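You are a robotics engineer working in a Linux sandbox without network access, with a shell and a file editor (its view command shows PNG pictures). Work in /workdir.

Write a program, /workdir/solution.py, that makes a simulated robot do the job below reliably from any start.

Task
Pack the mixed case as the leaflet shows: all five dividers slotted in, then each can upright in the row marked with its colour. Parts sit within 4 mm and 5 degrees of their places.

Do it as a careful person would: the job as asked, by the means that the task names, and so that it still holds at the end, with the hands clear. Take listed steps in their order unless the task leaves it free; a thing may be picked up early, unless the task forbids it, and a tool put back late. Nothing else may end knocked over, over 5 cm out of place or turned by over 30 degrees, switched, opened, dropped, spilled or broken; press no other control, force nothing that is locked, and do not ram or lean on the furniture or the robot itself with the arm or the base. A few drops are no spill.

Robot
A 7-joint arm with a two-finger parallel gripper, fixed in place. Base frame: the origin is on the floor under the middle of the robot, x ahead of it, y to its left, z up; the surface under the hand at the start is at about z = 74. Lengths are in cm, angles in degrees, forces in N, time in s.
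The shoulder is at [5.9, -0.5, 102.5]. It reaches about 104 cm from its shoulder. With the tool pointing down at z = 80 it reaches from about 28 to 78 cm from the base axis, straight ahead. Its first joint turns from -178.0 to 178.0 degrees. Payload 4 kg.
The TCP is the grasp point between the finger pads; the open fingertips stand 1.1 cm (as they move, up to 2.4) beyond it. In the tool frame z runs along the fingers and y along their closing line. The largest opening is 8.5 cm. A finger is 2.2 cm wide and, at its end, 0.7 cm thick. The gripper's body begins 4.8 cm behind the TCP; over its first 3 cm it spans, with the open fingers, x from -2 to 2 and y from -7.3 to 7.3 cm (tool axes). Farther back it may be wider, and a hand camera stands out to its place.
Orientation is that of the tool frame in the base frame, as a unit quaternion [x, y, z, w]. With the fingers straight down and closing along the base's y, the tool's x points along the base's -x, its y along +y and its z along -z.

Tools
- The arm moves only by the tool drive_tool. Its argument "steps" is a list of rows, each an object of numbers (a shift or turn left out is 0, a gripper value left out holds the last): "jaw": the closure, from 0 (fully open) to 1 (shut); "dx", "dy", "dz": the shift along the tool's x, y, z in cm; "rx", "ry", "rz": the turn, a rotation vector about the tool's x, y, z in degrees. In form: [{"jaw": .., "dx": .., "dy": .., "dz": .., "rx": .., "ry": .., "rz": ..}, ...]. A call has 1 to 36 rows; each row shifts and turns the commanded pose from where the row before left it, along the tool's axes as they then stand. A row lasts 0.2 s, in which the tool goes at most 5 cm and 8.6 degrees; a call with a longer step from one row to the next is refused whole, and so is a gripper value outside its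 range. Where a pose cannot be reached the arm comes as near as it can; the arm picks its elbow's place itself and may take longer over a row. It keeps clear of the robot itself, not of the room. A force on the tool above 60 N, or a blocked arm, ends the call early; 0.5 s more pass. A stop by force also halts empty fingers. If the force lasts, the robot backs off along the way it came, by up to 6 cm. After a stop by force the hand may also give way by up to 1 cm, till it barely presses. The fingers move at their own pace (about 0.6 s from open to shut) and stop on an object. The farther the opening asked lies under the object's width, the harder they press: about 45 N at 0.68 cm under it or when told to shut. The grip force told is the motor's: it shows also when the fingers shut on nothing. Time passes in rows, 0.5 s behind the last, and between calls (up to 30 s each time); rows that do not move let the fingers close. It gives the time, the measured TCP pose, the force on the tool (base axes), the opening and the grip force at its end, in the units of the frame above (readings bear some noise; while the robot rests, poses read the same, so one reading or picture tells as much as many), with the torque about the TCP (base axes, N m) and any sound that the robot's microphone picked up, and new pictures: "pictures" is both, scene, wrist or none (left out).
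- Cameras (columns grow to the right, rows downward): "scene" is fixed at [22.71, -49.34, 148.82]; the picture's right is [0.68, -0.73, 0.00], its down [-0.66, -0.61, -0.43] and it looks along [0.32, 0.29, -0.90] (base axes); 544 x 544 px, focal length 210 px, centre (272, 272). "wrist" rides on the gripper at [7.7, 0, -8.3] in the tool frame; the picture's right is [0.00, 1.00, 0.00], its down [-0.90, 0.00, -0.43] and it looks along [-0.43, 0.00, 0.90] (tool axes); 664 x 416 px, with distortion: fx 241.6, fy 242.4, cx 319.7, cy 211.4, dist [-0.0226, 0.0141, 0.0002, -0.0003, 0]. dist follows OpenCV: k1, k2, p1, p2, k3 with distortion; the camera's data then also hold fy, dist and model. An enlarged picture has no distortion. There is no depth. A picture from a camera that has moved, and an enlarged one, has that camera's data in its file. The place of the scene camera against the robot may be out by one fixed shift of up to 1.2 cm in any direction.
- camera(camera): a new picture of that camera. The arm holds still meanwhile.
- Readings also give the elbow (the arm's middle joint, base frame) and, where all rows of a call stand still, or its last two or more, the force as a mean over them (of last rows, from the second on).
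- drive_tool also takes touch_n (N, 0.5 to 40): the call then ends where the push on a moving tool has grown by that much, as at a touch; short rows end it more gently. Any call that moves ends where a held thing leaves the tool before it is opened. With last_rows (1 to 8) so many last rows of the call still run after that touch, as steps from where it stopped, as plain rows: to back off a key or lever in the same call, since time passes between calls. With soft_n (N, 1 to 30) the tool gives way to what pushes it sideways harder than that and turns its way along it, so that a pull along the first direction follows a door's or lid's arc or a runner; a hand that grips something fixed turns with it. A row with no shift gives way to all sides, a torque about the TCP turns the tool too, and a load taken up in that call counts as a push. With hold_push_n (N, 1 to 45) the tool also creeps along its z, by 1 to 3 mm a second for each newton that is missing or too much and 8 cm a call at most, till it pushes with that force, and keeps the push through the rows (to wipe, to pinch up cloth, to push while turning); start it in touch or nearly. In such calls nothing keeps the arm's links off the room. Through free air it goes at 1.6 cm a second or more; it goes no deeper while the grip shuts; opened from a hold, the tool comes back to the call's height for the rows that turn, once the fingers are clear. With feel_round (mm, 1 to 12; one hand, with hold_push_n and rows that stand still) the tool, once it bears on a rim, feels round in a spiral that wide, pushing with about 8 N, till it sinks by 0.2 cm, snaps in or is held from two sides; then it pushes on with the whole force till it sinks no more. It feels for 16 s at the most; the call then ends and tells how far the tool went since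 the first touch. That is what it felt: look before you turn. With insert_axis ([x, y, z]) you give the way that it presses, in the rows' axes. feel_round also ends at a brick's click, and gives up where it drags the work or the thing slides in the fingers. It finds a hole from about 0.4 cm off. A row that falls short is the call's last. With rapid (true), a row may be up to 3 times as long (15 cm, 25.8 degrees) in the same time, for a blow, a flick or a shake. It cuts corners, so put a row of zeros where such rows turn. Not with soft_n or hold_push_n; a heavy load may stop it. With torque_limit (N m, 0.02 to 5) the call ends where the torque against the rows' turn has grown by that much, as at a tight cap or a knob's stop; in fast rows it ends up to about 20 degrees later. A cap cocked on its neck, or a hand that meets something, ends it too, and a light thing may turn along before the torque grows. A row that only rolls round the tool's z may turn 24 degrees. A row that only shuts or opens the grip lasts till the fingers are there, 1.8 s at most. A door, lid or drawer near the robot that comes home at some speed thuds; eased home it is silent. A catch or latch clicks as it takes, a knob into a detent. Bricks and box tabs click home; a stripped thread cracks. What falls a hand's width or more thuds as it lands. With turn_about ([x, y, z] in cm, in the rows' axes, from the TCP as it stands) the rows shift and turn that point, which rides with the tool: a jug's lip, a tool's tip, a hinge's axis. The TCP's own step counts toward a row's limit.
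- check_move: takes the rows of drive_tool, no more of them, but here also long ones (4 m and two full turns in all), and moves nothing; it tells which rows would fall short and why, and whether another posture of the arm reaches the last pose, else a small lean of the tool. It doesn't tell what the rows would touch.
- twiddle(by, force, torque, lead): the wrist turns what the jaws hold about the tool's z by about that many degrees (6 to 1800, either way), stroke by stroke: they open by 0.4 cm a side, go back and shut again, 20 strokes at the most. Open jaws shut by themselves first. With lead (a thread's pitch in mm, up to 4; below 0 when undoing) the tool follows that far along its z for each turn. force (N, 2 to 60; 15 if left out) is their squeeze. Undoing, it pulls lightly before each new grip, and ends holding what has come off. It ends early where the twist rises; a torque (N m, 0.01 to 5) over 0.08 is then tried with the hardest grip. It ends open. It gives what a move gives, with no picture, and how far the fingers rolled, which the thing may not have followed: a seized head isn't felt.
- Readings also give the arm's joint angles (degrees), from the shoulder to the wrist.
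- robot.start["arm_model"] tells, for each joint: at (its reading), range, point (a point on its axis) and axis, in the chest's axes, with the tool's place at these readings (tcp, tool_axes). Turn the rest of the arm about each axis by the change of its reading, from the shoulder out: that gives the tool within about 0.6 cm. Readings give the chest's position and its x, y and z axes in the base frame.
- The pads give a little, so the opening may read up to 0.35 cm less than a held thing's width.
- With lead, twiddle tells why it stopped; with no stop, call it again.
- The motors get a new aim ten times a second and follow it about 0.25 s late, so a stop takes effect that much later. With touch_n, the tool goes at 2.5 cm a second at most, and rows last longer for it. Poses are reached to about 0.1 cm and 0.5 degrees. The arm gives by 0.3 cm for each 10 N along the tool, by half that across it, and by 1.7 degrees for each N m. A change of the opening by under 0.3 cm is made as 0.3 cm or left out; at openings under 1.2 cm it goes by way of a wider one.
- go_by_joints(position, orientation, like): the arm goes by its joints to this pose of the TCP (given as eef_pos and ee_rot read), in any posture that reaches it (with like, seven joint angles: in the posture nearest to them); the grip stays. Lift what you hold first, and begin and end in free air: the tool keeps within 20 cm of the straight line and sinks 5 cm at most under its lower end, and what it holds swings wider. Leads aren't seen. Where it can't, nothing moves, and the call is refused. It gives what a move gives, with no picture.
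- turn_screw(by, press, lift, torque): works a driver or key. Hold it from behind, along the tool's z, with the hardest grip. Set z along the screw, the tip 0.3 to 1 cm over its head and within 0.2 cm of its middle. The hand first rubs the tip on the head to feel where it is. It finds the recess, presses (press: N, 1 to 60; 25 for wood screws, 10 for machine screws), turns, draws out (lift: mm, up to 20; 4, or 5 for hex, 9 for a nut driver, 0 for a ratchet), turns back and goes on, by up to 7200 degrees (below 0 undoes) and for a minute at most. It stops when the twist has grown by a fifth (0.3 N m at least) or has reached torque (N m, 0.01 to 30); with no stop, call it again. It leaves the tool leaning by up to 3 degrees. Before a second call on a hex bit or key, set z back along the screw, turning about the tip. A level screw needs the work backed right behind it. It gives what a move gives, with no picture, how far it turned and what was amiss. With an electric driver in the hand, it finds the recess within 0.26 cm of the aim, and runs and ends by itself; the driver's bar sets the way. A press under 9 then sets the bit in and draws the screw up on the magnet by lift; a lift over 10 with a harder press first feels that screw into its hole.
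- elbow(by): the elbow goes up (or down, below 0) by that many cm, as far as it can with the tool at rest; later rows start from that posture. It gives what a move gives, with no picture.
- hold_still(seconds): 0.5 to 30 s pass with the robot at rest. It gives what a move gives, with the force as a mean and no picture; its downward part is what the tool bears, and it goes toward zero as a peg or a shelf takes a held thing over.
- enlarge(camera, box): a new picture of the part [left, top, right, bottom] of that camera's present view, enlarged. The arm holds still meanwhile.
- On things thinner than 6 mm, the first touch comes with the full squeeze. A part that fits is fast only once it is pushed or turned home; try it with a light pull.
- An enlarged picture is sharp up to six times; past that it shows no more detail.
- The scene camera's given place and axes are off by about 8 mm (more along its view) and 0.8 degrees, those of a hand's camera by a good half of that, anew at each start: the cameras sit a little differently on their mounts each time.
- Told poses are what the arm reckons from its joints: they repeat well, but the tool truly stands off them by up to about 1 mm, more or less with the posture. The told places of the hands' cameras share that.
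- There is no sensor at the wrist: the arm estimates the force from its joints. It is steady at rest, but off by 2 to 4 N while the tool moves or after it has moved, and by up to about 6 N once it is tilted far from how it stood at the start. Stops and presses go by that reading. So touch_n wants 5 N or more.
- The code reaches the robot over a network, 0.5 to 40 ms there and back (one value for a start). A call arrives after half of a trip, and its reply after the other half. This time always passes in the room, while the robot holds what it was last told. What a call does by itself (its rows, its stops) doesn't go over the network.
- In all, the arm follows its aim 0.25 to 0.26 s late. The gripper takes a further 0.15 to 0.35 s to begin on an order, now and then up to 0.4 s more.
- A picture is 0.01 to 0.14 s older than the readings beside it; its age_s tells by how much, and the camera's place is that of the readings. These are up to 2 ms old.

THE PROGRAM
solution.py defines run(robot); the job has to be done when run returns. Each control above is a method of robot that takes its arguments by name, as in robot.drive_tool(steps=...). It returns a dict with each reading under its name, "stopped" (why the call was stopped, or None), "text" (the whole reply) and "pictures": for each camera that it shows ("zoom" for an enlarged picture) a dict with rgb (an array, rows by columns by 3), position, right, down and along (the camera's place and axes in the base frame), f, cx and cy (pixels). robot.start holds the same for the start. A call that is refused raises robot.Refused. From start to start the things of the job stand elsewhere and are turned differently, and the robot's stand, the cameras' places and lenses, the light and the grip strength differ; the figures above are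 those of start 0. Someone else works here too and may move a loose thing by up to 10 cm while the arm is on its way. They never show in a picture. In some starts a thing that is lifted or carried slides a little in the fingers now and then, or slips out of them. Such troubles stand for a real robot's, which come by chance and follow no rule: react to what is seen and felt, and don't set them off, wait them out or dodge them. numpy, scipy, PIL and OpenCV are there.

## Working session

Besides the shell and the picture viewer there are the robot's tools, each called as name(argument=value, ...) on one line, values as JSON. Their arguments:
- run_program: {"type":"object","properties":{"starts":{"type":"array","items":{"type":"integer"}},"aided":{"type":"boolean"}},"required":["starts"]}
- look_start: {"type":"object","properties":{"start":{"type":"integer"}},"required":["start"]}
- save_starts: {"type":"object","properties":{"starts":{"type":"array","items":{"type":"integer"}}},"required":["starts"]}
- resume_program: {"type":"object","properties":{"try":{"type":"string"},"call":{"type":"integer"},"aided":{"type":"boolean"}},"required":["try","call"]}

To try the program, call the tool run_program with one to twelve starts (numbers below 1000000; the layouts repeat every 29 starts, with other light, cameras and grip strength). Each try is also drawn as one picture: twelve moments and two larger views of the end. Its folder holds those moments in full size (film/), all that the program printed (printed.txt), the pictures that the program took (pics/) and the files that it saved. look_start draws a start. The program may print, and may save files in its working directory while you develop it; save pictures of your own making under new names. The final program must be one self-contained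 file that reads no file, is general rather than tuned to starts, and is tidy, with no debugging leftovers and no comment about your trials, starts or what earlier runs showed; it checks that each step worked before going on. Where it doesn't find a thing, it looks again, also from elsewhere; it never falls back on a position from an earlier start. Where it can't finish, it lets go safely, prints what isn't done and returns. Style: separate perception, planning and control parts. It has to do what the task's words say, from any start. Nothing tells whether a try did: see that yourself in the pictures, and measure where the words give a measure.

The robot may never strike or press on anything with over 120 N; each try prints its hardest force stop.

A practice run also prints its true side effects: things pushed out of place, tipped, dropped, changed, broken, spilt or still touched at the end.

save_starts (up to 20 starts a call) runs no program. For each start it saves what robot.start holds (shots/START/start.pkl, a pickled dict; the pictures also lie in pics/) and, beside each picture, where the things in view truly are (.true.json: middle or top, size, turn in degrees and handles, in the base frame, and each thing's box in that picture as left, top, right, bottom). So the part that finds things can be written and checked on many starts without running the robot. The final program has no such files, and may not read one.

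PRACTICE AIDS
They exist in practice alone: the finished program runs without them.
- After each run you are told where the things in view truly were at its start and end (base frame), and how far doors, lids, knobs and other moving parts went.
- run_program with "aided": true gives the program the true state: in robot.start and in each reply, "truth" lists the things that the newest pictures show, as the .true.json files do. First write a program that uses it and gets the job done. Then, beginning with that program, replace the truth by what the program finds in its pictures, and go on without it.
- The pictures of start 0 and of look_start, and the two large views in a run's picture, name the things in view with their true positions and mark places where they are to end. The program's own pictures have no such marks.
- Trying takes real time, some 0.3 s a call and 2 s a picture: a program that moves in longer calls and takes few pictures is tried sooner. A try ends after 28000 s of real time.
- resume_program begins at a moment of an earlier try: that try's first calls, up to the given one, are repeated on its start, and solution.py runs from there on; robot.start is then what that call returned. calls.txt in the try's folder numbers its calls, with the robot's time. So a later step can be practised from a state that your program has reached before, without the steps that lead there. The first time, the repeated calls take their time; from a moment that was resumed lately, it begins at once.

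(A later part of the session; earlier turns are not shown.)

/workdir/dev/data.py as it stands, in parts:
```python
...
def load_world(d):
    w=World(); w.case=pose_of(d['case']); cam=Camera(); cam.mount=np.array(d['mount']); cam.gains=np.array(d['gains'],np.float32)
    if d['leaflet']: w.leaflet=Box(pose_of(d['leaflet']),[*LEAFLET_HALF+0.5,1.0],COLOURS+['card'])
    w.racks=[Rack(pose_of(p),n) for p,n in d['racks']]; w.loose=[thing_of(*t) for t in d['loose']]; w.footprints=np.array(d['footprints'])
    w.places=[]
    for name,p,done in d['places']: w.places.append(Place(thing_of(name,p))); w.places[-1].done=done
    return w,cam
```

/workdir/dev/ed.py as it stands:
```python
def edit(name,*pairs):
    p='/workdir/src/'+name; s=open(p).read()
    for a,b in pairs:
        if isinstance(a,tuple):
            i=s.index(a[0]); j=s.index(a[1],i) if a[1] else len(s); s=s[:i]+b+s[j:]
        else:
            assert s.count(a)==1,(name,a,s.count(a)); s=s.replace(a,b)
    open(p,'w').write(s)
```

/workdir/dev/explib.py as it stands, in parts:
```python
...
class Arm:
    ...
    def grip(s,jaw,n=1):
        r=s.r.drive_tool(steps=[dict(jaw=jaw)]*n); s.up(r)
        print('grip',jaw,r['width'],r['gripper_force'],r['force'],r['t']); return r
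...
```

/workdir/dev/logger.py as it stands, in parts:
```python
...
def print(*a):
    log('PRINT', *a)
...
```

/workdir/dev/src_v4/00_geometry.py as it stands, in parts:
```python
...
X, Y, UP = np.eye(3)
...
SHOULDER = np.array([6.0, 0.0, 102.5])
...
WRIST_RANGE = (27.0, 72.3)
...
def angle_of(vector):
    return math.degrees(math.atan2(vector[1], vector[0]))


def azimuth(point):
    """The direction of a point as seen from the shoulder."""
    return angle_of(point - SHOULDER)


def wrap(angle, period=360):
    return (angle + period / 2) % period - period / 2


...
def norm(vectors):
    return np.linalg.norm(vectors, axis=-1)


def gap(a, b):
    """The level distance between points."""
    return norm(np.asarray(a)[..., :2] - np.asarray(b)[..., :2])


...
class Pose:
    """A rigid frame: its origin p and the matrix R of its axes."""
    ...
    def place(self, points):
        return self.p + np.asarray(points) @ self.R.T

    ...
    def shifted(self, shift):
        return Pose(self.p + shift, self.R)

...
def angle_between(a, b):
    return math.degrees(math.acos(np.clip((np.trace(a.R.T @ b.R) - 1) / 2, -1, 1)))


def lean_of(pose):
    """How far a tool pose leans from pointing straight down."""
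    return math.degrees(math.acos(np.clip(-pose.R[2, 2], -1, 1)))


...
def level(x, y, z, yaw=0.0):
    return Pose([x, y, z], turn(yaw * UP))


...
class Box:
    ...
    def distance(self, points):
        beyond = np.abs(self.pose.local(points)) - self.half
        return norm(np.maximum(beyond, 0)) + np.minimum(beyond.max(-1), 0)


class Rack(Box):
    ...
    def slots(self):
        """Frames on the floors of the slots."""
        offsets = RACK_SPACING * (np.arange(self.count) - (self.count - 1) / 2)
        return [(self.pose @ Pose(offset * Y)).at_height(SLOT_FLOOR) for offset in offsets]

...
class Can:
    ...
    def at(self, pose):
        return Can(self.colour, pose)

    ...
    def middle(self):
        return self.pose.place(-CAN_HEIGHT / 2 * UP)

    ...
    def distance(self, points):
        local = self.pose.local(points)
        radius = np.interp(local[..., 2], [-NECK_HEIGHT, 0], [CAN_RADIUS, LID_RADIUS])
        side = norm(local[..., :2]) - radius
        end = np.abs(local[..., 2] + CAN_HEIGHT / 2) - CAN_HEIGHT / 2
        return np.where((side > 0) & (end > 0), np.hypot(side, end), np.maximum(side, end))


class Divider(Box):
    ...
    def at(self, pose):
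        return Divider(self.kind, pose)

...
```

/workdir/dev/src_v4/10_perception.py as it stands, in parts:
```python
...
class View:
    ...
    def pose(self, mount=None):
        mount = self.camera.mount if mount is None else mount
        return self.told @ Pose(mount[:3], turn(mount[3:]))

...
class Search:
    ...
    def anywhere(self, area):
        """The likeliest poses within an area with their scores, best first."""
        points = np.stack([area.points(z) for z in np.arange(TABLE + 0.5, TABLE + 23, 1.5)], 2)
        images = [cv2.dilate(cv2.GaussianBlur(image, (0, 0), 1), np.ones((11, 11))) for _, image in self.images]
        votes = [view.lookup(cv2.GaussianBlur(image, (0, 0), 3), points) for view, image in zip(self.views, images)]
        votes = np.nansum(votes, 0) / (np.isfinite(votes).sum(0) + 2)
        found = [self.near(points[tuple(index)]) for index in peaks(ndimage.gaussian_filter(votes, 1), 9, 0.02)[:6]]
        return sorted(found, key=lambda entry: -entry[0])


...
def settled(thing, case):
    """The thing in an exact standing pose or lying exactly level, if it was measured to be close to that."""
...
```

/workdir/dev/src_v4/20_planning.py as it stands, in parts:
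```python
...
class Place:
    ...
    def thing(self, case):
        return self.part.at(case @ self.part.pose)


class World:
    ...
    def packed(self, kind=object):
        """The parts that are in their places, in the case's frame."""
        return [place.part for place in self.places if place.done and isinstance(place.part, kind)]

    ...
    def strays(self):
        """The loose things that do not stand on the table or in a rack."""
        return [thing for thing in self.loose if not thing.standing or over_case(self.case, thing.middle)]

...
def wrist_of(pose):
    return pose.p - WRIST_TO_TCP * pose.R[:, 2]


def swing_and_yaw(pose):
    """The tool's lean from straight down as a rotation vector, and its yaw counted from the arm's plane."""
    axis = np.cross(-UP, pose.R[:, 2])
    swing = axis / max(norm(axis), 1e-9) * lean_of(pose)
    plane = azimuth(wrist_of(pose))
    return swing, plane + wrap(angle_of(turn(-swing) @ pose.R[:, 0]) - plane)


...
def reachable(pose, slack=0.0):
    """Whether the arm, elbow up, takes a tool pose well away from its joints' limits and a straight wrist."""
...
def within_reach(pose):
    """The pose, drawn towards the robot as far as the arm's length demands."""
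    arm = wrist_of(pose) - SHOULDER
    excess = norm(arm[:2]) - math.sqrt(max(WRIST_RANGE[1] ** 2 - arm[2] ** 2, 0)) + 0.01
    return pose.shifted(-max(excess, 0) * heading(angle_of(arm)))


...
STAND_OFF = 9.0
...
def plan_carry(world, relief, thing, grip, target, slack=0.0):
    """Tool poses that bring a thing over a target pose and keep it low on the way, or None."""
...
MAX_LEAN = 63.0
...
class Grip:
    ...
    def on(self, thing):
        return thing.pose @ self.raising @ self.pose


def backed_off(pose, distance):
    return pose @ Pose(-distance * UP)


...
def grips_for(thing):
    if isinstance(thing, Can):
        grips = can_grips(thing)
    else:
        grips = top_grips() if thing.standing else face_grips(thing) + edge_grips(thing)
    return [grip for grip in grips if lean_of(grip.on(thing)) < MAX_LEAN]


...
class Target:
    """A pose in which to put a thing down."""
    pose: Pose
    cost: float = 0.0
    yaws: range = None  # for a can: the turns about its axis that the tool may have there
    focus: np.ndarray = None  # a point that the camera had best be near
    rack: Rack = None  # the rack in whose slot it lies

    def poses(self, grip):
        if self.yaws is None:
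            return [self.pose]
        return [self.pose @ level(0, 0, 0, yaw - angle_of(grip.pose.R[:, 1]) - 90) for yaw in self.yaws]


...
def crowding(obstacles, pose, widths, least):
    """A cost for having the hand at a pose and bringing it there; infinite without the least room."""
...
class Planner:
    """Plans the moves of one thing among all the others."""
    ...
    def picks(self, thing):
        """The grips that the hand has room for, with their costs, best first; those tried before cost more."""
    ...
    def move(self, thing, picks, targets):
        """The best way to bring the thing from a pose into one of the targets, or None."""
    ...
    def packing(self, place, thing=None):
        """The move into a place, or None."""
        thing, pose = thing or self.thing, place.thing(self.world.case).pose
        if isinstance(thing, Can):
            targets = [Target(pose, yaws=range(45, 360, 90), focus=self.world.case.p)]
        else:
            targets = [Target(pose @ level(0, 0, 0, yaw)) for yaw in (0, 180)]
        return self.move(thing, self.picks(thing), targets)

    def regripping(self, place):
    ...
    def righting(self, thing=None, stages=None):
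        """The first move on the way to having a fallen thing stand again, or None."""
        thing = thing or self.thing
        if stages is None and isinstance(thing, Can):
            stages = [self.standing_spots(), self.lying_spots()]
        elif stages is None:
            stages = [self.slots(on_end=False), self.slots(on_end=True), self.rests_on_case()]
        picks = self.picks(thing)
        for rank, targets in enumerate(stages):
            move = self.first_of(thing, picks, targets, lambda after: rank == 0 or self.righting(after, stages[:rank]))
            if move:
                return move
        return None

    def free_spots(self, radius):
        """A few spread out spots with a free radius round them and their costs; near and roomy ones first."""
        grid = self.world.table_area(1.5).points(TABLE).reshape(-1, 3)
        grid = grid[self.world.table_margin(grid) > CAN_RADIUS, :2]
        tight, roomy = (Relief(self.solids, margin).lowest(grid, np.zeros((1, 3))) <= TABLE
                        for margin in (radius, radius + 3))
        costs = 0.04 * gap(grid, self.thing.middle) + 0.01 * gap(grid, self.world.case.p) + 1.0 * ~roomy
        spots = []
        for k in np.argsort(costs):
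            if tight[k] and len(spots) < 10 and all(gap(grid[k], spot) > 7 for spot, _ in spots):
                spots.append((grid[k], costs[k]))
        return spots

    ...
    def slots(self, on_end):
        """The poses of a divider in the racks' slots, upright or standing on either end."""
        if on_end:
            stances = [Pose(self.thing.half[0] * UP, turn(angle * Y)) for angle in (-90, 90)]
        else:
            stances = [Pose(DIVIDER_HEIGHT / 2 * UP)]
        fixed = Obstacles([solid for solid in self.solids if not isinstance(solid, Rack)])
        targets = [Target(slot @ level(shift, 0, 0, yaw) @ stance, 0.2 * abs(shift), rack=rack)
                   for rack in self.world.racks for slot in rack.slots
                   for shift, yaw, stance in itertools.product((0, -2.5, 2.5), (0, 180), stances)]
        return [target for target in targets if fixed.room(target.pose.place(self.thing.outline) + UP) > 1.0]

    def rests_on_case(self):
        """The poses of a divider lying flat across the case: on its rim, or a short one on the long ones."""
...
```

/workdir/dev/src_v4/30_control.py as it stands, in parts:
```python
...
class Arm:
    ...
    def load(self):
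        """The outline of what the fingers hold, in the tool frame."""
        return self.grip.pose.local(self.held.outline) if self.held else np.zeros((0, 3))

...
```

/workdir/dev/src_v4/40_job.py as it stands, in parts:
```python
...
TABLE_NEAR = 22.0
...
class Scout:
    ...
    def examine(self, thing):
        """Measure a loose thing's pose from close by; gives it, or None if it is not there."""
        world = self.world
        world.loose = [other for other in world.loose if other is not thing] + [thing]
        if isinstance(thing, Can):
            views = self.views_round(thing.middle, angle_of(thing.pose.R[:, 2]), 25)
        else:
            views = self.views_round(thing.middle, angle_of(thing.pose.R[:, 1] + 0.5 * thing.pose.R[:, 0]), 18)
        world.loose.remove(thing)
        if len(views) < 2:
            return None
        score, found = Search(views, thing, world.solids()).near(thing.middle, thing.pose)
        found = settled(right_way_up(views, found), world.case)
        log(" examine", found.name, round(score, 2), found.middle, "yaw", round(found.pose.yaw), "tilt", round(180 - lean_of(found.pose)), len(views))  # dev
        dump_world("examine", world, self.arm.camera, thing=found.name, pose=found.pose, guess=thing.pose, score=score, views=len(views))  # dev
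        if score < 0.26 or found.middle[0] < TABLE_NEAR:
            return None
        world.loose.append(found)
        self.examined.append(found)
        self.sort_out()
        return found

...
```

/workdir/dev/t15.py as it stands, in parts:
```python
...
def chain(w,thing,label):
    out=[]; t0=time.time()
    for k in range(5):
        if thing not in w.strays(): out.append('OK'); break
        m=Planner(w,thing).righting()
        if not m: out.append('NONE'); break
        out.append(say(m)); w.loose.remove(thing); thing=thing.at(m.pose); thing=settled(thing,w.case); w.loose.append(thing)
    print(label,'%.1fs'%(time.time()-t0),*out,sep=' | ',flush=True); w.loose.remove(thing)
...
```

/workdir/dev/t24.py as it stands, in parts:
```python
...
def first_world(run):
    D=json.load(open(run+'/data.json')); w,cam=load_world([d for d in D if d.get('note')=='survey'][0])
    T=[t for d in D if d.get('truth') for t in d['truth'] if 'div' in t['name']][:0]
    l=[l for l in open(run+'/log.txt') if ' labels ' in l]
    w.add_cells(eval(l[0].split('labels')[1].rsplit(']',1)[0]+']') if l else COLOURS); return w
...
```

```bash
cd /workdir/dev; cat > /tmp/e.py <<'EOF'
from ed import edit
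edit('40_job.py',
('''        if score < 0.26 or found.middle[0] < TABLE_NEAR:
            return None
''','''        by_rack = isinstance(found, Divider) and any(rack.distance(found.middle) < 3 for rack in world.racks)
        if score < (0.3 if by_rack else 0.21) or found.middle[0] < TABLE_NEAR:
            return None
'''))
edit('10_perception.py',
('''        return sorted(found, key=lambda entry: -entry[0])
''','''        found.sort(key=lambda entry: -entry[0])
        return [entry for k, entry in enumerate(found)
                if all(norm(entry[1].middle - better.middle) > 4 for _, better in found[:k])]
'''))
EOF
PYTHONPATH=. python3 /tmp/e.py; sed -n 296,325p ../src/20_planning.py; cat t24.py | head -30
cat > t50.py <<'EOF'
"""Righting plans for the recorded strays."""
from t15 import *
for run in sys.argv[1:]:
  for r in sorted(glob.glob('/workdir/runs/'+run)):
    try: D=load(r)
    except Exception: continue
    seen=[]
    for d in D:
        if d.get('tag')=='right':
            w,cam=load_world(d); t=w.loose[d['index']]
            if not isinstance(t,Divider) or any(norm(t.middle-s)<1.0 for s in seen): continue
            seen.append(t.middle)
            chain(w,t,'%s n%d %s %s up%s seated%d'%(os.path.basename(r),d['n'],t.name,t.middle.round(1),t.pose.R[2].round(2),len(w.packed())))
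EOF
python3 t50.py '021_*' 2>&1 | cut -c1-330
```

```text
    best = (np.inf, None, None)
    for timing in ((0.1, 0.85), (0.6, 0.95), (0.05, 0.4)):
        poses = blend(start, goal, ramp(fractions, *timing))
        offsets = np.array([points @ pose.R.T for pose in poses])
        heights = ease_heights(relief.lowest(places, offsets - headroom), steps, start.p[2], goal.p[2])
        drops = heights + offsets[:, :len(load), 2].min(1) - TABLE
        costs = (steps * drop_risk(world, places, drops)).sum(1)
        costs += 4 * (np.abs(np.diff(heights)).sum(1) + heights[:, [0, -1]].sum(1))
        for k in np.flatnonzero(costs < best[0]):
            path = [Pose([*place, height], pose.R) for place, height, pose in zip(places[k], heights[k], poses)]
            if costs[k] < best[0] and all(reachable(pose, slack) for pose in path[::4]):
                best = costs[k], path
    return best[1]


def ease_heights(heights, steps, first, last):
    """Height profiles that climb before they must and sink after they may.

    Within 3 cm of its ends a path keeps the height that it has just outside, for there
    the room was measured exactly, without the relief's margin.
    """
    count = heights.shape[1]
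    rows, columns = np.arange(len(heights))[:, None], np.arange(count)
    near = np.where(steps * count > 7, np.ceil(3 / steps), 0).astype(int)
    heights = heights[rows, np.clip(columns, near, count - 1 - near)]
    heights = np.maximum(heights, np.maximum(first * (columns <= near), last * (columns >= count - 1 - near)))
    heights = ndimage.maximum_filter1d(heights, 3)
    apart = np.abs(columns[:, None] - columns)
    return (heights[:, None] - 2.5 * np.maximum(steps[..., None], 0.2) * apart).max(-1)

"""Offline: plan the whole job on recorded layouts; grips, leans and the risky length of each carry."""
from data import *
def first_world(run):
    D=json.load(open(run+'/data.json')); w,cam=load_world([d for d in D if d.get('note')=='survey'][0])
    T=[t for d in D if d.get('truth') for t in d['truth'] if 'div' in t['name']][:0]
    l=[l for l in open(run+'/log.txt') if ' labels ' in l]
    w.add_cells(eval(l[0].split('labels')[1].rsplit(']',1)[0]+']') if l else COLOURS); return w
def job(w,paths=None):
    out=[]; tot=0
    for pl in w.places:
        things=[t for t in w.loose if t.name==pl.part.name]
        things.sort(key=(lambda t:gap(t.middle,w.case.p)) if isinstance(pl.part,Divider) else (lambda t:-gap(t.middle,SHOULDER)))
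        m=next(filter(None,(Planner(w,t).packing(pl) for t in things)),None)
        if not m:
            r=next(filter(None,(Planner(w,t).regripping(pl) for t in things)),None)
            if not r: out.append('NONE'); continue
            w.loose.remove(r.thing); t=r.thing.at(r.pose); w.loose.append(t); out.append('RE'); m=Planner(w,t).packing(pl)
        w.loose.remove(m.thing); P=plan_carry(w,Relief(w.solids(),CARRY_MARGIN),m.thing,m.grip,m.pose); pl.done=True
        load=m.grip.pose.local(m.thing.outline); h=np.array([p.place(load)[:,2].min()-TABLE for p in P]); s=norm(np.diff([p.p for p in P],axis=0))
        if paths is not None: paths.append((np.array([p.p for p in P]),h))
        risky=s[h[1:]>8.6].sum(); tot+=risky*isinstance(pl.part,Can)
        out.append('%s%d/%d h%d'%('L%d '%lean_of(m.grip.on(m.thing))*(lean_of(m.grip.on(m.thing))>1),risky,s.sum(),h.max()))
    return out,tot
if __name__=='__main__':
  for run in sorted(sum([glob.glob('/workdir/runs/'+a) for a in sys.argv[1:]],[])):
    t0=time.time(); out,tot=job(first_world(run)); print(run[14:],'%ds'%(time.time()-t0),round(tot),*out,sep='|')
```

```bash
cd /workdir/dev; sed -i "s/d.get('tag')=='right'/d.get('note')=='right'/" t50.py; time python3 t50.py '021_*' 2>&1 | cut -c1-300
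```

```text
021_start30 n198 long divider [51.  10.9 76.9] up[0. 1. 0.] seated0 | 3.5s | w7.0 op8.5 gr1 ra0 L0>0 [50. -6. 82.] up[0. 1. 0.] rk0 | w7.0 op8.5 gr0 ra0 L45>45 [50. 16. 89.] up[-1.  0.  0.] rk1 | w0.3 op2.4 gr0 ra0 L45>45 [50. 16. 78.] up[0. 0. 1.] rk1 | OK
021_start30 n267 long divider [50.  -6.4 82. ] up[ 0. -1.  0.] seated0 | 1.4s | w7.0 op8.5 gr0 ra0 L45>45 [50. 16. 89.] up[1. 0. 0.] rk1 | w0.3 op2.4 gr0 ra0 L45>45 [50. 16. 78.] up[0. 0. 1.] rk1 | OK
021_start30 n294 long divider [49.7 16.  88.9] up[1. 0. 0.] seated0 | 0.4s | w0.3 op2.4 gr0 ra0 L45>45 [50. 16. 78.] up[0. 0. 1.] rk1 | OK
021_start38 n97 long divider [47.  12.3 77. ] up[-0. -1.  0.] seated1 | 7.5s | NONE
021_start40 n201 long divider [54.7  3.8 81.8] up[ 0. -1. -0.] seated1 | 27.3s | NONE
021_start40 n201 short divider [60.7 17.4 77. ] up[-0.03 -0.98 -0.21] seated1 | 0.2s | NONE
real	0m41.070s
user	0m39.097s
sys	0m2.798s
```

```bash
cd /workdir/dev; cat > t51.py <<'EOF'
from t15 import *
run,n=sys.argv[1],int(sys.argv[2])
for d in load(run):
    if d.get('note')=='right' and d['n']==n:
        w,cam=load_world(d); t=w.loose[d['index']]
        print(t.name,t.middle,t.pose.yaw,'case',w.case.p,w.case.yaw,'racks',[(r.pose.p.round(1),round(r.pose.yaw),r.count) for r in w.racks]); print([(x.name,x.middle.round(1)) for x in w.loose if isinstance(x,Divider)])
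        P=Planner(w,t); picks=P.picks(t); print('picks',len(picks),[(round(c,1),g.width,round(lean_of(g.on(t)))) for c,g in picks[:12]])
        for name,T in (('up',P.slots(False)),('end',P.slots(True)),('rest',P.rests_on_case())):
            print(name,len(T),len(list(filter(P.is_free,T))),P.move(t,picks,T) is not None)
        for tg in P.rests_on_case():
            a=t.at(tg.pose); pk=P.picks(a); 
            print('  rest',tg.pose.p.round(),len(pk),sorted({round(lean_of(g.on(a))) for c,g in pk}),P.move(t,picks,[tg]) is not None,[P.move(a,pk,T) is not None for T in (P.slots(False),P.slots(True))])
        for tg in list(filter(P.is_free,P.slots(True))):
            a=t.at(tg.pose); pk=P.picks(a); print('  end',tg.pose.p.round(),len(pk),P.move(a,pk,P.slots(False)) is not None)
        break
EOF
python3 t51.py 021_start38 97 | cut -c1-260
```

```text
long divider [46.97 12.29 76.99] -178.16428306367672 case [50.77 -7.08  0.  ] 85.78076636226953 racks [(array([ 48.9, -32.7,  74. ]), 165, 3), (array([47.1, 15. , 74. ]), 1, 2)]
[('short divider', array([ 48.9, -32.7,  78.3])), ('short divider', array([ 49.7, -29.4,  78.3])), ('short divider', array([ 48.1, -36. ,  78.3])), ('long divider', array([47. , 12.3, 77. ]))]
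picks 5 [(np.float64(2.9), 7.0, 20), (np.float64(3.4), 7.0, 20), (np.float64(4.0), 7.0, 0), (np.float64(4.1), 7.0, 0), (np.float64(4.2), 7.0, 35)]
up 12 12 False
end 24 24 False
rest 12 12 True
  rest [51. -7. 82.] 40 [0, 20, 35] True [False, True]
  rest [51. -7. 82.] 40 [0, 20, 35] False [False, True]
  rest [51. -7. 82.] 40 [0, 20, 35] False [False, True]
  rest [51. -7. 82.] 40 [0, 20, 35] False [False, True]
  rest [ 50. -14.  82.] 41 [0, 20, 35] True [False, True]
  rest [ 50. -14.  82.] 41 [0, 20, 35] False [False, True]
  rest [ 50. -14.  82.] 41 [0, 20, 35] False [False, True]
  rest [ 50. -14.  82.] 41 [0, 20, 35] False [False, True]
  rest [51.  0. 82.] 40 [0, 20, 35] True [False, True]
  rest [51.  0. 82.] 40 [0, 20, 35] False [False, True]
  rest [51.  0. 82.] 40 [0, 20, 35] False [False, True]
  rest [51.  0. 82.] 40 [0, 20, 35] False [False, True]
  end [47. 13. 89.] 82 False
  end [47. 13. 89.] 82 False
  end [47. 13. 89.] 82 False
  end [47. 13. 89.] 82 False
  end [45. 13. 89.] 79 False
  end [45. 13. 89.] 79 False
  end [45. 13. 89.] 79 False
  end [45. 13. 89.] 79 False
  end [50. 13. 89.] 81 False
  end [50. 13. 89.] 81 False
  end [50. 13. 89.] 81 False
  end [50. 13. 89.] 81 False
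  end [47. 17. 89.] 84 False
  end [47. 17. 89.] 84 False
  end [47. 17. 89.] 84 False
  end [47. 17. 89.] 84 False
  end [45. 17. 89.] 82 False
  end [45. 17. 89.] 82 False
  end [45. 17. 89.] 82 False
  end [45. 17. 89.] 82 False
  end [50. 17. 89.] 81 False
  end [50. 17. 89.] 81 False
  end [50. 17. 89.] 81 False
  end [50. 17. 89.] 81 False
```

```bash
cd /workdir/dev; cat > t52.py <<'EOF'
from t15 import *
import collections
run,n=sys.argv[1],int(sys.argv[2])
def why(ob,pose,widths,least):
    for nm,p in (('at',pose),('up',pose.shifted(3*UP)),('off',within_reach(backed_off(pose,STAND_OFF)))):
        if not reachable(p):
            arm=wrist_of(p)-SHOULDER; L=norm(arm)
            if not WRIST_RANGE[0]<=L<=WRIST_RANGE[1] or norm(arm[:2])<18: return nm+' range %s'%('near' if L<50 else 'far')
            sw,yw=swing_and_yaw(p)
            if abs(yw-angle_of(arm))>=140-0.3*norm(sw): return nm+' yaw'
            return nm+' bend'
    return 'room' if crowding(ob,pose,widths,least)==np.inf else 'ok'
for d in load(run):
    if d.get('note')=='right' and d['n']==n:
        w,cam=load_world(d); t=w.loose[d['index']]
        P=Planner(w,t)
        for tg in list(filter(P.is_free,P.slots(True)))[12:13]:
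            a=t.at(tg.pose); C=collections.Counter()
            for g in grips_for(a):
                if g.width>1 or angle_between(g.raising,Pose())>1: continue
                r=why(P.obstacles,g.on(a),(g.opening,g.width),0.2); tool=g.on(a)
                for up in P.slots(False):
                    goal=up.pose@g.pose
                    if lean_of(goal)<MAX_LEAN:
                        r2=why(P.obstacles,goal,(g.release,g.width),0.3)
                        r3=r==r2=='ok' and plan_carry(w,P.relief,a,g,up.pose) is not None
                        C[(round(lean_of(tool)*np.sign(tool.R[0,2])),r,round(lean_of(goal)*np.sign(goal.R[0,2])),r2,r3)]+=1
            for k in sorted(C): 
                if k[1]=='ok' or k[3]=='ok': print(k,C[k])
        break
EOF
python3 t52.py 021_start38 97 | cut -c1-260
```

```text
(30, 'ok', -60, 'at range far', False) 42
(30, 'ok', 60, 'at range near', False) 42
(45, 'at range near', 45, 'ok', False) 3
(45, 'ok', -45, 'at bend', False) 6
(45, 'ok', -45, 'at range far', False) 42
(45, 'ok', 45, 'at range near', False) 48
(60, 'at range near', -30, 'ok', False) 54
```

```bash
cd /workdir/dev; ls ../runs | tr '\n' ' ' | cut -c1-2500; cat > t53.py <<'EOF'
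"""Coverage: a divider that has fallen flat on or beside its rack, over the layouts."""
from t15 import *
import io,contextlib
def layouts():
    got={}
    for r in sorted(glob.glob('/workdir/runs/0[12]*_start*'),reverse=True):
        s=int(r.split('start')[1])%29
        if s not in got:
            try: first_world(r); got[s]=os.path.basename(r)
            except Exception: pass
    return dict(sorted(got.items()))
def world_at(run,n):
    w=first_world('/workdir/runs/'+run)
    for pl in w.places[:n]:
        pl.done=True; w.loose.remove(min([t for t in w.loose if t.name==pl.part.name],key=lambda t:gap(t.middle,w.case.p)))
    return w
def result(w,thing):
    t0=time.time(); out=''
    w.loose.append(thing)
    for k in range(5):
        if thing not in w.strays(): break
        m=Planner(w,thing).righting()
        if not m: out+='X'; break
        out+='g' if m.grip.grazing else 'e' if m.grip.width>1 else 'f'
        w.loose.remove(thing); thing=settled(thing.at(m.pose),w.case); w.loose.append(thing)
    w.loose.remove(thing); return out+'%d'%(time.time()-t0)
if __name__=='__main__':
  part=int(sys.argv[1])
  for s,run in layouts().items():
    if s%2!=part: continue
    row=[]
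    for kind,n in (('long',0),('long',1),('short',2),('short',4)):
        w=world_at(run,n); old=min([t for t in w.loose if t.name==kind+' divider'],key=lambda t:gap(t.middle,w.case.p)); w.loose.remove(old)
        tg=[t for t in Planner(w,old).rests_on_case()][0]
        row.append(result(w,old.at(tg.pose)))
    print(s,[(r.pose.p[:2].round().tolist(),round(wrap(r.pose.yaw-azimuth(r.pose.p),180)),r.count) for r in sorted(w.racks,key=lambda r:r.count)],*row,flush=True)
EOF
export OMP_NUM_THREADS=1 OPENBLAS_NUM_THREADS=1; (python3 t53.py 0 > /tmp/a0.txt 2>&1 & sleep 3; python3 t53.py 1 > /tmp/a1.txt 2>&1; wait); sort -n /tmp/a0.txt /tmp/a1.txt
```

```text
002_start1 003_start0 004_start0 005_start0 006_start0 007_start0 008_start1 008_start11 008_start14 008_start16 008_start5 008_start8 009_start3 010_start10 010_start12 010_start13 010_start2 010_start4 010_start6 010_start7 010_start9 011_start0 011_start2 012_start0 012_start1 012_start2 012_start3 012_start4 012_start5 013_start2 013_start6 014_start2 014_start6 015_start1 015_start2 015_start4 015_start5 015_start6 015_start7 016_start2 017_start1 018_start4 018_start5 019_start1 019_start10 019_start11 019_start12 019_start13 019_start14 019_start2 019_start6 019_start8 019_start9 020_start29 020_start32 020_start33 020_start34 020_start36 020_start42 020_start43 020_start44 020_start46 020_start47 021_start30 021_start31 021_start35 021_start37 021_start38 021_start39 021_start40 021_start41 021_start45 021_start48 
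0 [([43.0, 10.0], -18, 2), ([46.0, -35.0], 45, 3)] X5 X10 ef1 ef2
1 [([49.0, 14.0], -32, 2), ([45.0, -26.0], 32, 3)] ef1 ef1 ef5 ef7
2 [([57.0, 11.0], -7, 2), ([45.0, -37.0], 42, 3)] X5 X7 eef8 eef4
3 [([50.0, 13.0], -16, 2), ([42.0, -31.0], 42, 3)] X22 X23 ef2 ef1
4 [([45.0, 28.0], -31, 2), ([46.0, -21.0], 28, 3)] X6 X9 X20 X41
5 [([55.0, 20.0], -24, 2), ([53.0, -19.0], 23, 3)] X23 ef1 X22 ef1
6 [([46.0, 19.0], -24, 2), ([50.0, -28.0], 31, 3)] X5 X8 ef1 ef1
7 [([44.0, 21.0], -40, 2), ([45.0, -26.0], 33, 3)] X6 X10 ef1 ef1
8 [([50.0, 20.0], -24, 2), ([50.0, -27.0], 21, 3)] X5 X9 X14 X21
9 [([47.0, 15.0], -19, 2), ([49.0, -33.0], 23, 3)] X5 X8 X5 eef6
10 [([48.0, 19.0], -26, 2), ([42.0, -26.0], 31, 3)] X5 X8 X19 ef5
11 [([57.0, 17.0], -20, 2), ([50.0, -26.0], 6, 3)] X23 X24 X29 X28
12 [([51.0, 20.0], -24, 2), ([52.0, -26.0], 31, 3)] X5 X8 ef4 ef2
13 [([54.0, 10.0], -17, 2), ([52.0, -36.0], 36, 3)] X23 X25 ef1 ef2
14 [([45.0, 6.0], -12, 2), ([41.0, -40.0], 51, 3)] X4 X6 ef3 ef2
15 [([43.0, 6.0], -6, 2), ([45.0, -34.0], 35, 3)] X19 X20 ef1 ef2
16 [([38.0, 10.0], -17, 2), ([45.0, -36.0], 45, 3)] X3 X7 ef1 ef2
17 [([40.0, 15.0], -24, 2), ([38.0, -32.0], 47, 3)] X6 X9 ef2 ef2
18 [([52.0, 19.0], -23, 2), ([48.0, -26.0], 28, 3)] X4 X6 X12 ef3
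19 [([41.0, 15.0], -24, 2), ([44.0, -30.0], 42, 3)] X2 X4 eef3 eef3
```

```bash
cd /workdir/dev; cat > /tmp/e.py <<'EOF'
from ed import edit
edit('20_planning.py',
('''    rack: Rack = None  # the rack in whose slot it lies
''','''    rack: Rack = None  # the rack in whose slot it lies
    place: Place = None  # the place in the case that it fills
'''),
('''        """The move into a place, or None."""
        thing, pose = thing or self.thing, place.thing(self.world.case).pose
        if isinstance(thing, Can):
            targets = [Target(pose, yaws=range(45, 360, 90), focus=self.world.case.p)]
        else:
            targets = [Target(pose @ level(0, 0, 0, yaw)) for yaw in (0, 180)]
        return self.move(thing, self.picks(thing), targets)
''','''        """The move into a place, or None."""
        thing = thing or self.thing
        return self.move(thing, self.picks(thing), self.ways_into(place))
'''),
('''            stages = [self.slots(on_end=False), self.slots(on_end=True), self.rests_on_case()]
''','''            due = [place for place in self.world.places if not place.done][:1]
            direct = [target for place in due if place.part.name == thing.name for target in self.ways_into(place, 4)]
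            stages = [self.slots(on_end=False) + direct, self.slots(on_end=True), self.rests_on_case()]
'''),
('''    def free_spots(self, radius):
''','''    def ways_into(self, place, cost=0.0):
        case = self.world.case
        pose = place.thing(case).pose
        if isinstance(self.thing, Can):
            return [Target(pose, cost, range(45, 360, 90), focus=case.p, place=place)]
        return [Target(pose @ level(0, 0, 0, yaw), cost, place=place) for yaw in (0, 180)]

    def free_spots(self, radius):
'''),
('''itertools.product((0, -2.5, 2.5), (0, 180), stances)]''','''itertools.product((0, -4, 4), (0, 180), stances)]'''))
EOF
PYTHONPATH=. python3 /tmp/e.py; sed -i "s/out+='g' if/out+='P' if m.target.place else 'g' if/; s/        w.loose.remove(thing); thing=settled/        if m.target.place: break\n        w.loose.remove(thing); thing=settled/; s/    print(s,\[/    print(s,round(wrap(w.case.yaw-azimuth(w.case.p),180)),[/" t53.py
cat > cov.sh <<'EOF'
export OMP_NUM_THREADS=1 OPENBLAS_NUM_THREADS=1; (python3 $1 0 > /tmp/a0.txt 2>&1 & sleep 3; python3 $1 1 > /tmp/a1.txt 2>&1; wait); sort -n /tmp/a0.txt /tmp/a1.txt | sed 's/\.0//g'
EOF
sh cov.sh t53.py
```

```text
0 -72 [([43, 10], -18, 2), ([46, -35], 45, 3)] X5 eP2 ef1 ef1
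1 16 [([49, 14], -32, 2), ([45, -26], 32, 3)] ef1 ef1 ef5 ef7
2 -75 [([57, 11], -7, 2), ([45, -37], 42, 3)] X5 X7 eef10 eef4
3 15 [([50, 13], -16, 2), ([42, -31], 42, 3)] X23 X25 ef3 ef1
4 81 [([45, 28], -31, 2), ([46, -21], 28, 3)] X5 X10 X16 X34
5 1 [([55, 20], -24, 2), ([53, -19], 23, 3)] X25 ef2 eP2 ef2
6 -89 [([46, 19], -24, 2), ([50, -28], 31, 3)] X6 X8 ef1 ef1
7 -83 [([44, 21], -40, 2), ([45, -26], 33, 3)] X6 ef3 ef1 ef1
8 -80 [([50, 20], -24, 2), ([50, -27], 21, 3)] X5 X9 X14 X24
9 -85 [([47, 15], -19, 2), ([49, -33], 23, 3)] X5 X8 X4 eef6
10 -85 [([48, 19], -26, 2), ([42, -26], 31, 3)] X6 X9 X19 ef2
11 0 [([57, 17], -20, 2), ([50, -26], 6, 3)] X27 X27 X31 X27
12 -86 [([51, 20], -24, 2), ([52, -26], 31, 3)] X5 X9 ef5 ef2
13 14 [([54, 10], -17, 2), ([52, -36], 36, 3)] X28 X28 ef2 ef3
14 -71 [([45, 6], -12, 2), ([41, -40], 51, 3)] X4 X6 ef1 ef2
15 18 [([43, 6], -6, 2), ([45, -34], 35, 3)] X19 X21 ef2 ef2
16 -65 [([38, 10], -17, 2), ([45, -36], 45, 3)] eeP2 X7 ef1 ef1
17 -83 [([40, 15], -24, 2), ([38, -32], 47, 3)] eP1 eP2 ef4 ef2
18 -88 [([52, 19], -23, 2), ([48, -26], 28, 3)] X4 X6 X12 ef3
19 -82 [([41, 15], -24, 2), ([44, -30], 42, 3)] X2 X4 eef4 eef3
```

```bash
cd /workdir/dev; cat > t54.py <<'EOF'
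from t53 import *
part=int(sys.argv[1])
for s,run in layouts().items():
    if s%2!=part: continue
    row=[]
    for kind,n in (('long',0),('long',1),('short',2),('short',4)):
        w=world_at(run,n); old=min([t for t in w.loose if t.name==kind+' divider'],key=lambda t:gap(t.middle,w.case.p)); w.loose.remove(old)
        P=Planner(w,old); ok=0; R=[t for t in P.rests_on_case()][::4][:3]; kinds=set()
        for tg in R:
            a=old.at(tg.pose); pk=P.picks(a)
            for side in (-1,1):
                m=P.move(a,pk,[t for t in P.slots(True) if t.pose.R[0,2]*side>0])
                if m: kinds.add(side); ok+=1
        row.append('%d%s'%(ok,''.join('+' if k>0 else '-' for k in sorted(kinds))))
    print(s,round(wrap(w.case.yaw-azimuth(w.case.p),180)),*row,flush=True)
EOF
sh cov.sh t54.py
```

```text
0 -72 4-+ 4-+ 6-+ 6-+
1 16 6-+ 6-+ 6-+ 6-+
2 -75 4-+ 4-+ 3-+ 4-+
3 15 6-+ 6-+ 6-+ 6-+
4 81 3+ 3+ 6-+ 6-+
5 1 6-+ 6-+ 6-+ 6-+
6 -89 3+ 3+ 6-+ 6-+
7 -83 3+ 3+ 6-+ 6-+
8 -80 3+ 3+ 6-+ 6-+
9 -85 3+ 3+ 2-+ 2-+
10 -85 3+ 3+ 6-+ 6-+
11 0 6-+ 6-+ 6-+ 6-+
12 -86 3+ 3+ 6-+ 6-+
13 14 6-+ 6-+ 6-+ 6-+
14 -71 4-+ 4-+ 6-+ 6-+
15 18 6-+ 6-+ 6-+ 6-+
16 -65 1+ 3+ 6-+ 6-+
17 -83 3+ 3+ 6-+ 6-+
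18 -88 3+ 3+ 4-+ 4-+
19 -82 3+ 3+ 1+ 2-+
```

```bash
cd /workdir; cat src/30_control.py; cat dev/hook_drop.py; cat dev/logger.py; cat dev/build.py
```

```text
# =============================================================================
# Control
# =============================================================================

class Trouble(Exception):
    """A step did not go as planned, so the table needs a new look."""


def between(a, b, fraction):
    change = Rotation.from_matrix(a.R.T @ b.R).as_rotvec(degrees=True)
    return Pose(a.p + fraction * (b.p - a.p), a.R @ turn(fraction * change))


def waypoints(path, step):
    """Evenly spaced poses along a path of tool poses, a step's length apart at the most."""
    shares = [max(norm(b.p - a.p) / step, angle_between(a, b) / 7.0, 1e-6) for a, b in zip(path, path[1:])]
    run = np.r_[0, np.cumsum(shares)]
    marks = np.linspace(0, run[-1], math.ceil(run[-1]) + 1)[1:]
    legs = np.minimum(np.searchsorted(run, marks), len(shares)) - 1
    return [between(path[k], path[k + 1], (mark - run[k]) / shares[k]) for k, mark in zip(legs, marks)]


def row(a, b):
    """The row that takes the tool from one pose to another."""
    change = a.inverse() @ b
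    values = np.r_[change.p, Rotation.from_matrix(change.R).as_rotvec(degrees=True)]
    return dict(zip(("dx", "dy", "dz", "rx", "ry", "rz"), values.tolist()))


class Arm:
    """Moves the arm, keeps its latest readings and watches what it holds."""

    def __init__(self, robot):
        self.robot, self.camera = robot, Camera()
        self.held = self.grip = None
        self.read(robot.start)

    @property
    def load(self):
        """The outline of what the fingers hold, in the tool frame."""
        return self.grip.pose.local(self.held.outline) if self.held else np.zeros((0, 3))

    def carried(self):
        """The held thing where it now is."""
        return self.held.at(self.pose @ self.grip.pose.inverse())

    def read(self, reply):
        self.pose = Pose(reply["eef_pos"], Rotation.from_quat(reply["ee_rot"]).as_matrix())
        self.width, self.joints, self.elbow = reply["width"], reply["joint angles"], np.array(reply["elbow"])
        return reply["stopped"]

    def look(self):
        picture = self.robot.camera(camera="wrist")["pictures"]["wrist"]
        return View(picture, self.camera, self.pose, self.width, self.pose.place(self.load))

    def drive(self, poses, step, **options):
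        """Follow the poses and give the reason if the robot stopped on the way."""
        for _ in range(12):
            path = waypoints([self.pose, *poses], step)
            rows = [row(a, b) for a, b in zip([self.pose] + path, path[:36])]
            stopped = self.read(self.robot.drive_tool(steps=rows, **options))
            log("   at", self.pose.p, "err", self.pose.p - poses[-1].p, round(angle_between(self.pose, poses[-1]), 1), "w", self.width, (stopped or "")[:60])  # dev
            slid = "left the tool" in (stopped or "")
            if self.held:
                self.check_hold(slid)
            if slid:
                poses = path[np.argmin([norm(pose.p - self.pose.p) + angle_between(pose, self.pose) for pose in path]):]
            elif stopped or len(path) <= 36:
                return stopped
            else:
                poses = path[36:]
        return "the way was not followed to its end"

    def check_hold(self, slid):
        """Notice if the held thing is gone, or if a can has slid so far that it hangs by its neck."""
        thing, grip = self.held, self.grip
        if slid:
            self.read(self.robot.hold_still(seconds=0.5))
            log("   alarm", self.width)  # dev
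        if self.width < 0.5 * grip.width or self.width < grip.squeeze + 0.08:
            self.held = self.grip = None
            raise Trouble(f"the {thing.name} slipped out of the fingers")
        if isinstance(thing, Can) and self.width < grip.width - 0.4:
            neck = fingertip(self.width) - NECK_HEIGHT / 2
            self.grip = dataclasses.replace(grip, pose=grip.pose.at_height(neck), width=self.width, slide=HEADROOM)

    def near(self, pose, distance, angle):
        return norm(self.pose.p - pose.p) < distance and angle_between(self.pose, pose) < angle

    def move(self, poses, step=4.0):
        """Follow poses through free air."""
        stopped = self.drive(poses, step)
        if not stopped and not self.near(poses[-1], 0.4, 1.5):
            stopped = self.drive(poses[-1:], step)
        if not self.near(poses[-1], 1.0, 3.0):
            raise Trouble(f"the arm did not arrive ({stopped or 'out of reach'})")

    def settle(self, pose):
        """Trim the tool's pose as finely as the arm allows."""
        for _ in range(2):
            if not self.near(pose, 0.08, 0.3):
                self.move([pose])

    def feel(self, poses, step=0.5):
        """Follow poses slowly until something is touched; gives how far short of the last the tool stopped."""
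        self.drive(poses, step, touch_n=8.0)
        return norm(self.pose.p - poses[-1].p)

    def rise(self, height):
        return self.drive([within_reach(self.pose.at_height(max(self.pose.p[2], height)))], 4.5)

    def jump(self, pose):
        """Rise and go by the joints to a pose in free air, with the elbow up and the wrist far from its limits."""
        self.rise(112)
        plane = azimuth(wrist_of(pose))
        posture = [plane, 30, 0, 50, 0, 100, swing_and_yaw(pose)[1] - plane]
        with contextlib.suppress(self.robot.Refused):
            self.read(self.robot.go_by_joints(position=pose.p.tolist(), like=[float(q) for q in posture],
                                              orientation=Rotation.from_matrix(pose.R).as_quat().tolist()))

    def lift_elbow(self):
        """Bring the elbow back up if it has drifted aside."""
        if abs((self.elbow - SHOULDER) @ heading(azimuth(wrist_of(self.pose)) + 90)) > 14:
            with contextlib.suppress(self.robot.Refused):
                self.read(self.robot.elbow(by=30))

    def untwist(self):
        """Take a new posture if the wrist or the shoulder has turned over."""
        plane = azimuth(wrist_of(self.pose))
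        if self.joints[5] < 0 or abs(self.joints[0] - plane) > 85:
            log("   untwist", self.joints)  # dev
            self.jump(tool_down(SHOULDER + 48 * heading(plane) + 12 * UP, plane))
        self.lift_elbow()

    def set_jaws(self, width):
        self.read(self.robot.drive_tool(steps=[{"jaw": 1 - width / MAX_OPENING}]))

    def open(self, width):
        self.held = self.grip = None
        if abs(self.width - width) > 0.25:
            self.set_jaws(width)

    def take(self, thing, grip):
        """Shut the fingers and tell whether they stopped on the thing's width."""
        self.set_jaws(grip.squeeze)
        log("   grip", self.width)  # dev
        if abs(self.width - grip.width) > min(0.4, 0.7 * grip.width) or self.width < grip.squeeze + 0.08:
            return False
        error = grip.on(thing).inverse() @ self.pose
        between_pads = Pose(error.p * [1, 0, 1], turn(Rotation.from_matrix(error.R).as_rotvec(degrees=True) * Y))
        pose = grip.pose if grip.grazing else grip.pose @ between_pads
        self.held, self.grip = thing, dataclasses.replace(grip, pose=pose)
        return True
# ---- forced drops (practice only) ----
import random as _random
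CAP[:] = [1500, 2100]
_S = {}
def _frames():
    f = _sys._getframe(); out = {}
    while f: out.setdefault(f.f_code.co_name, f); f = f.f_back
    return out
def _drop(spy, name, k):
    if not _S:
        seed = int(abs(spy.start['eef_pos'][0] * 100 + spy.start['eef_pos'][1] * 7700)) + SEED
        _S.update(r=_random.Random(seed), seen=None, count=0); _S['mode'] = MODE or _S['r'].choice(['div', 'can']); log('MODE', _S['mode'])
    F = _frames()
    if _S['mode'] == 'div' and 'read_labels' in F: raise SystemError('dividers done')
    if 'fill' in F and sum(p.done for p in F['fill'].f_locals['world'].places) >= 5 + CANS: raise SystemError('cans done')
    if name != 'drive_tool' or 'carry' not in F or 'pack' not in F or _S['seen'] is F['carry']: return
    _S['seen'] = F['carry']; arm = F['carry'].f_locals['arm']; r = _S['r']
    if isinstance(arm.held, Can) != (_S['mode'] == 'can') or r.random() > CHANCE or _S['count'] >= MOST: return
    _S['count'] += 1
    rows = [dict(x) for x in k['steps']]; n = min(int(len(rows) * r.random() ** POWER), len(rows) - 1)
    rows = rows[:n + 3]; rows[n]['jaw'] = 1 - (arm.width + 1.0) / 8.5
    reply = spy.r.drive_tool(steps=rows); spy.r.hold_still(seconds=0.5)
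    log('DROP', arm.held.name, 'row', n, 'of', len(k['steps']), reply['eef_pos'])
    return dict(steps=[{'jaw': 1.0}])
HOOKS.append(_drop)
# ---- practice logging (not part of the final program) ----
import json as _json, time as _time, traceback as _tb, sys as _sys
np.set_printoptions(suppress=True, linewidth=250, precision=2)
_DATA = []; _N = [0]; _PICS = [0]; _LAST = {}
_print = print
def log(*a):
    with open('log.txt', 'a') as f: _print(f'{_N[0]:3d}', *a, file=f)
def print(*a):
    log('PRINT', *a)
def _plain(v):
    if isinstance(v, Pose): return dict(p=v.p.tolist(), R=v.R.tolist())
    if isinstance(v, np.ndarray): return v.tolist()
    if isinstance(v, np.generic): return v.item()
    return str(v)
def note(tag, **k): _DATA.append(dict(note=tag, n=_N[0], **k))
HOOKS = []; CAP = [1800, 2400]; _T0 = _time.time()
class _Spy:
    def __init__(s, robot): s.r = robot; s.start = robot.start; s.Refused = robot.Refused; s.keep('start', robot.start)
    def keep(s, call, r):
        for k in ('t', 'eef_pos', 'ee_rot', 'width', 'force', 'ft_torque', 'gripper_force', 'joint angles'):
            if k in r: _LAST[k] = r[k]
        f = _sys._getframe(2); names = []
        while f and len(names) < 7: names.append(f.f_code.co_name); f = f.f_back
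        d = dict(n=_N[0], call=call, by=names, stopped=r.get('stopped'), **_LAST)
        if 'wrist' in (r.get('pictures') or {}): d['pic'] = _PICS[0]; _PICS[0] += 1; d['truth'] = r.get('truth')
        if 'sound' in r.get('text', '') or 'thud' in r.get('text', ''): log('SOUND', [l for l in r['text'].splitlines() if 'sound' in l or 'thud' in l])
        _DATA.append(d)
    def __getattr__(s, name):
        def call(**k):
            if _N[0] > CAP[0] or _time.time() - _T0 > CAP[1]: raise SystemError('practice cap reached')
            for h in HOOKS: k = h(s, name, k) or k
            r = getattr(s.r, name)(**k); _N[0] += 1; s.keep(name, r); return r
        return call
_run = run
def run(robot):
    t0 = _time.process_time()
    try: _run(_Spy(robot))
    except SystemError as e: log('STOP', e)
    except Exception: log(_tb.format_exc()); _print(_tb.format_exc()[-300:])
    finally:
        log('END', _LAST.get('t'), 'cpu', round(_time.process_time() - t0), 'pics', _PICS[0])
        _json.dump(_DATA, open('data.json', 'w'), default=_plain)
def dump_world(tag, w, camera, **k):
    note(tag, case=w.case, leaflet=w.leaflet and w.leaflet.pose, racks=[(r.pose, r.count) for r in w.racks],
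         loose=[(t.name, t.pose) for t in w.loose], places=[(p.part.name, p.part.pose, p.done) for p in w.places],
         footprints=w.footprints, mount=camera.mount, gains=camera.gains, **k)
"""Concatenate the parts. 'dev' keeps the log lines and adds the practice logger; 'final' strips them."""
import glob,sys
text=''.join(open(f).read() for f in sorted(glob.glob('/workdir/src/[0-9]*.py')))
open('/workdir/dev/lib.py','w').write(text+'\nVERBOSE=[0]\ndef log(*a):\n    if VERBOSE[0]: print(*a)\ndef note(*a,**k): pass\ndump_world=note\n')
if len(sys.argv)>1:
    if sys.argv[1]=='dev':
        text+='\n\n'+open('/workdir/dev/logger.py').read()
        for extra in sys.argv[2:]: text+='\n\n'+open(extra).read()
    else: text=''.join(l for l in text.splitlines(True) if not l.rstrip().endswith('# dev'))
    open('/workdir/solution.py','w').write(text)
```

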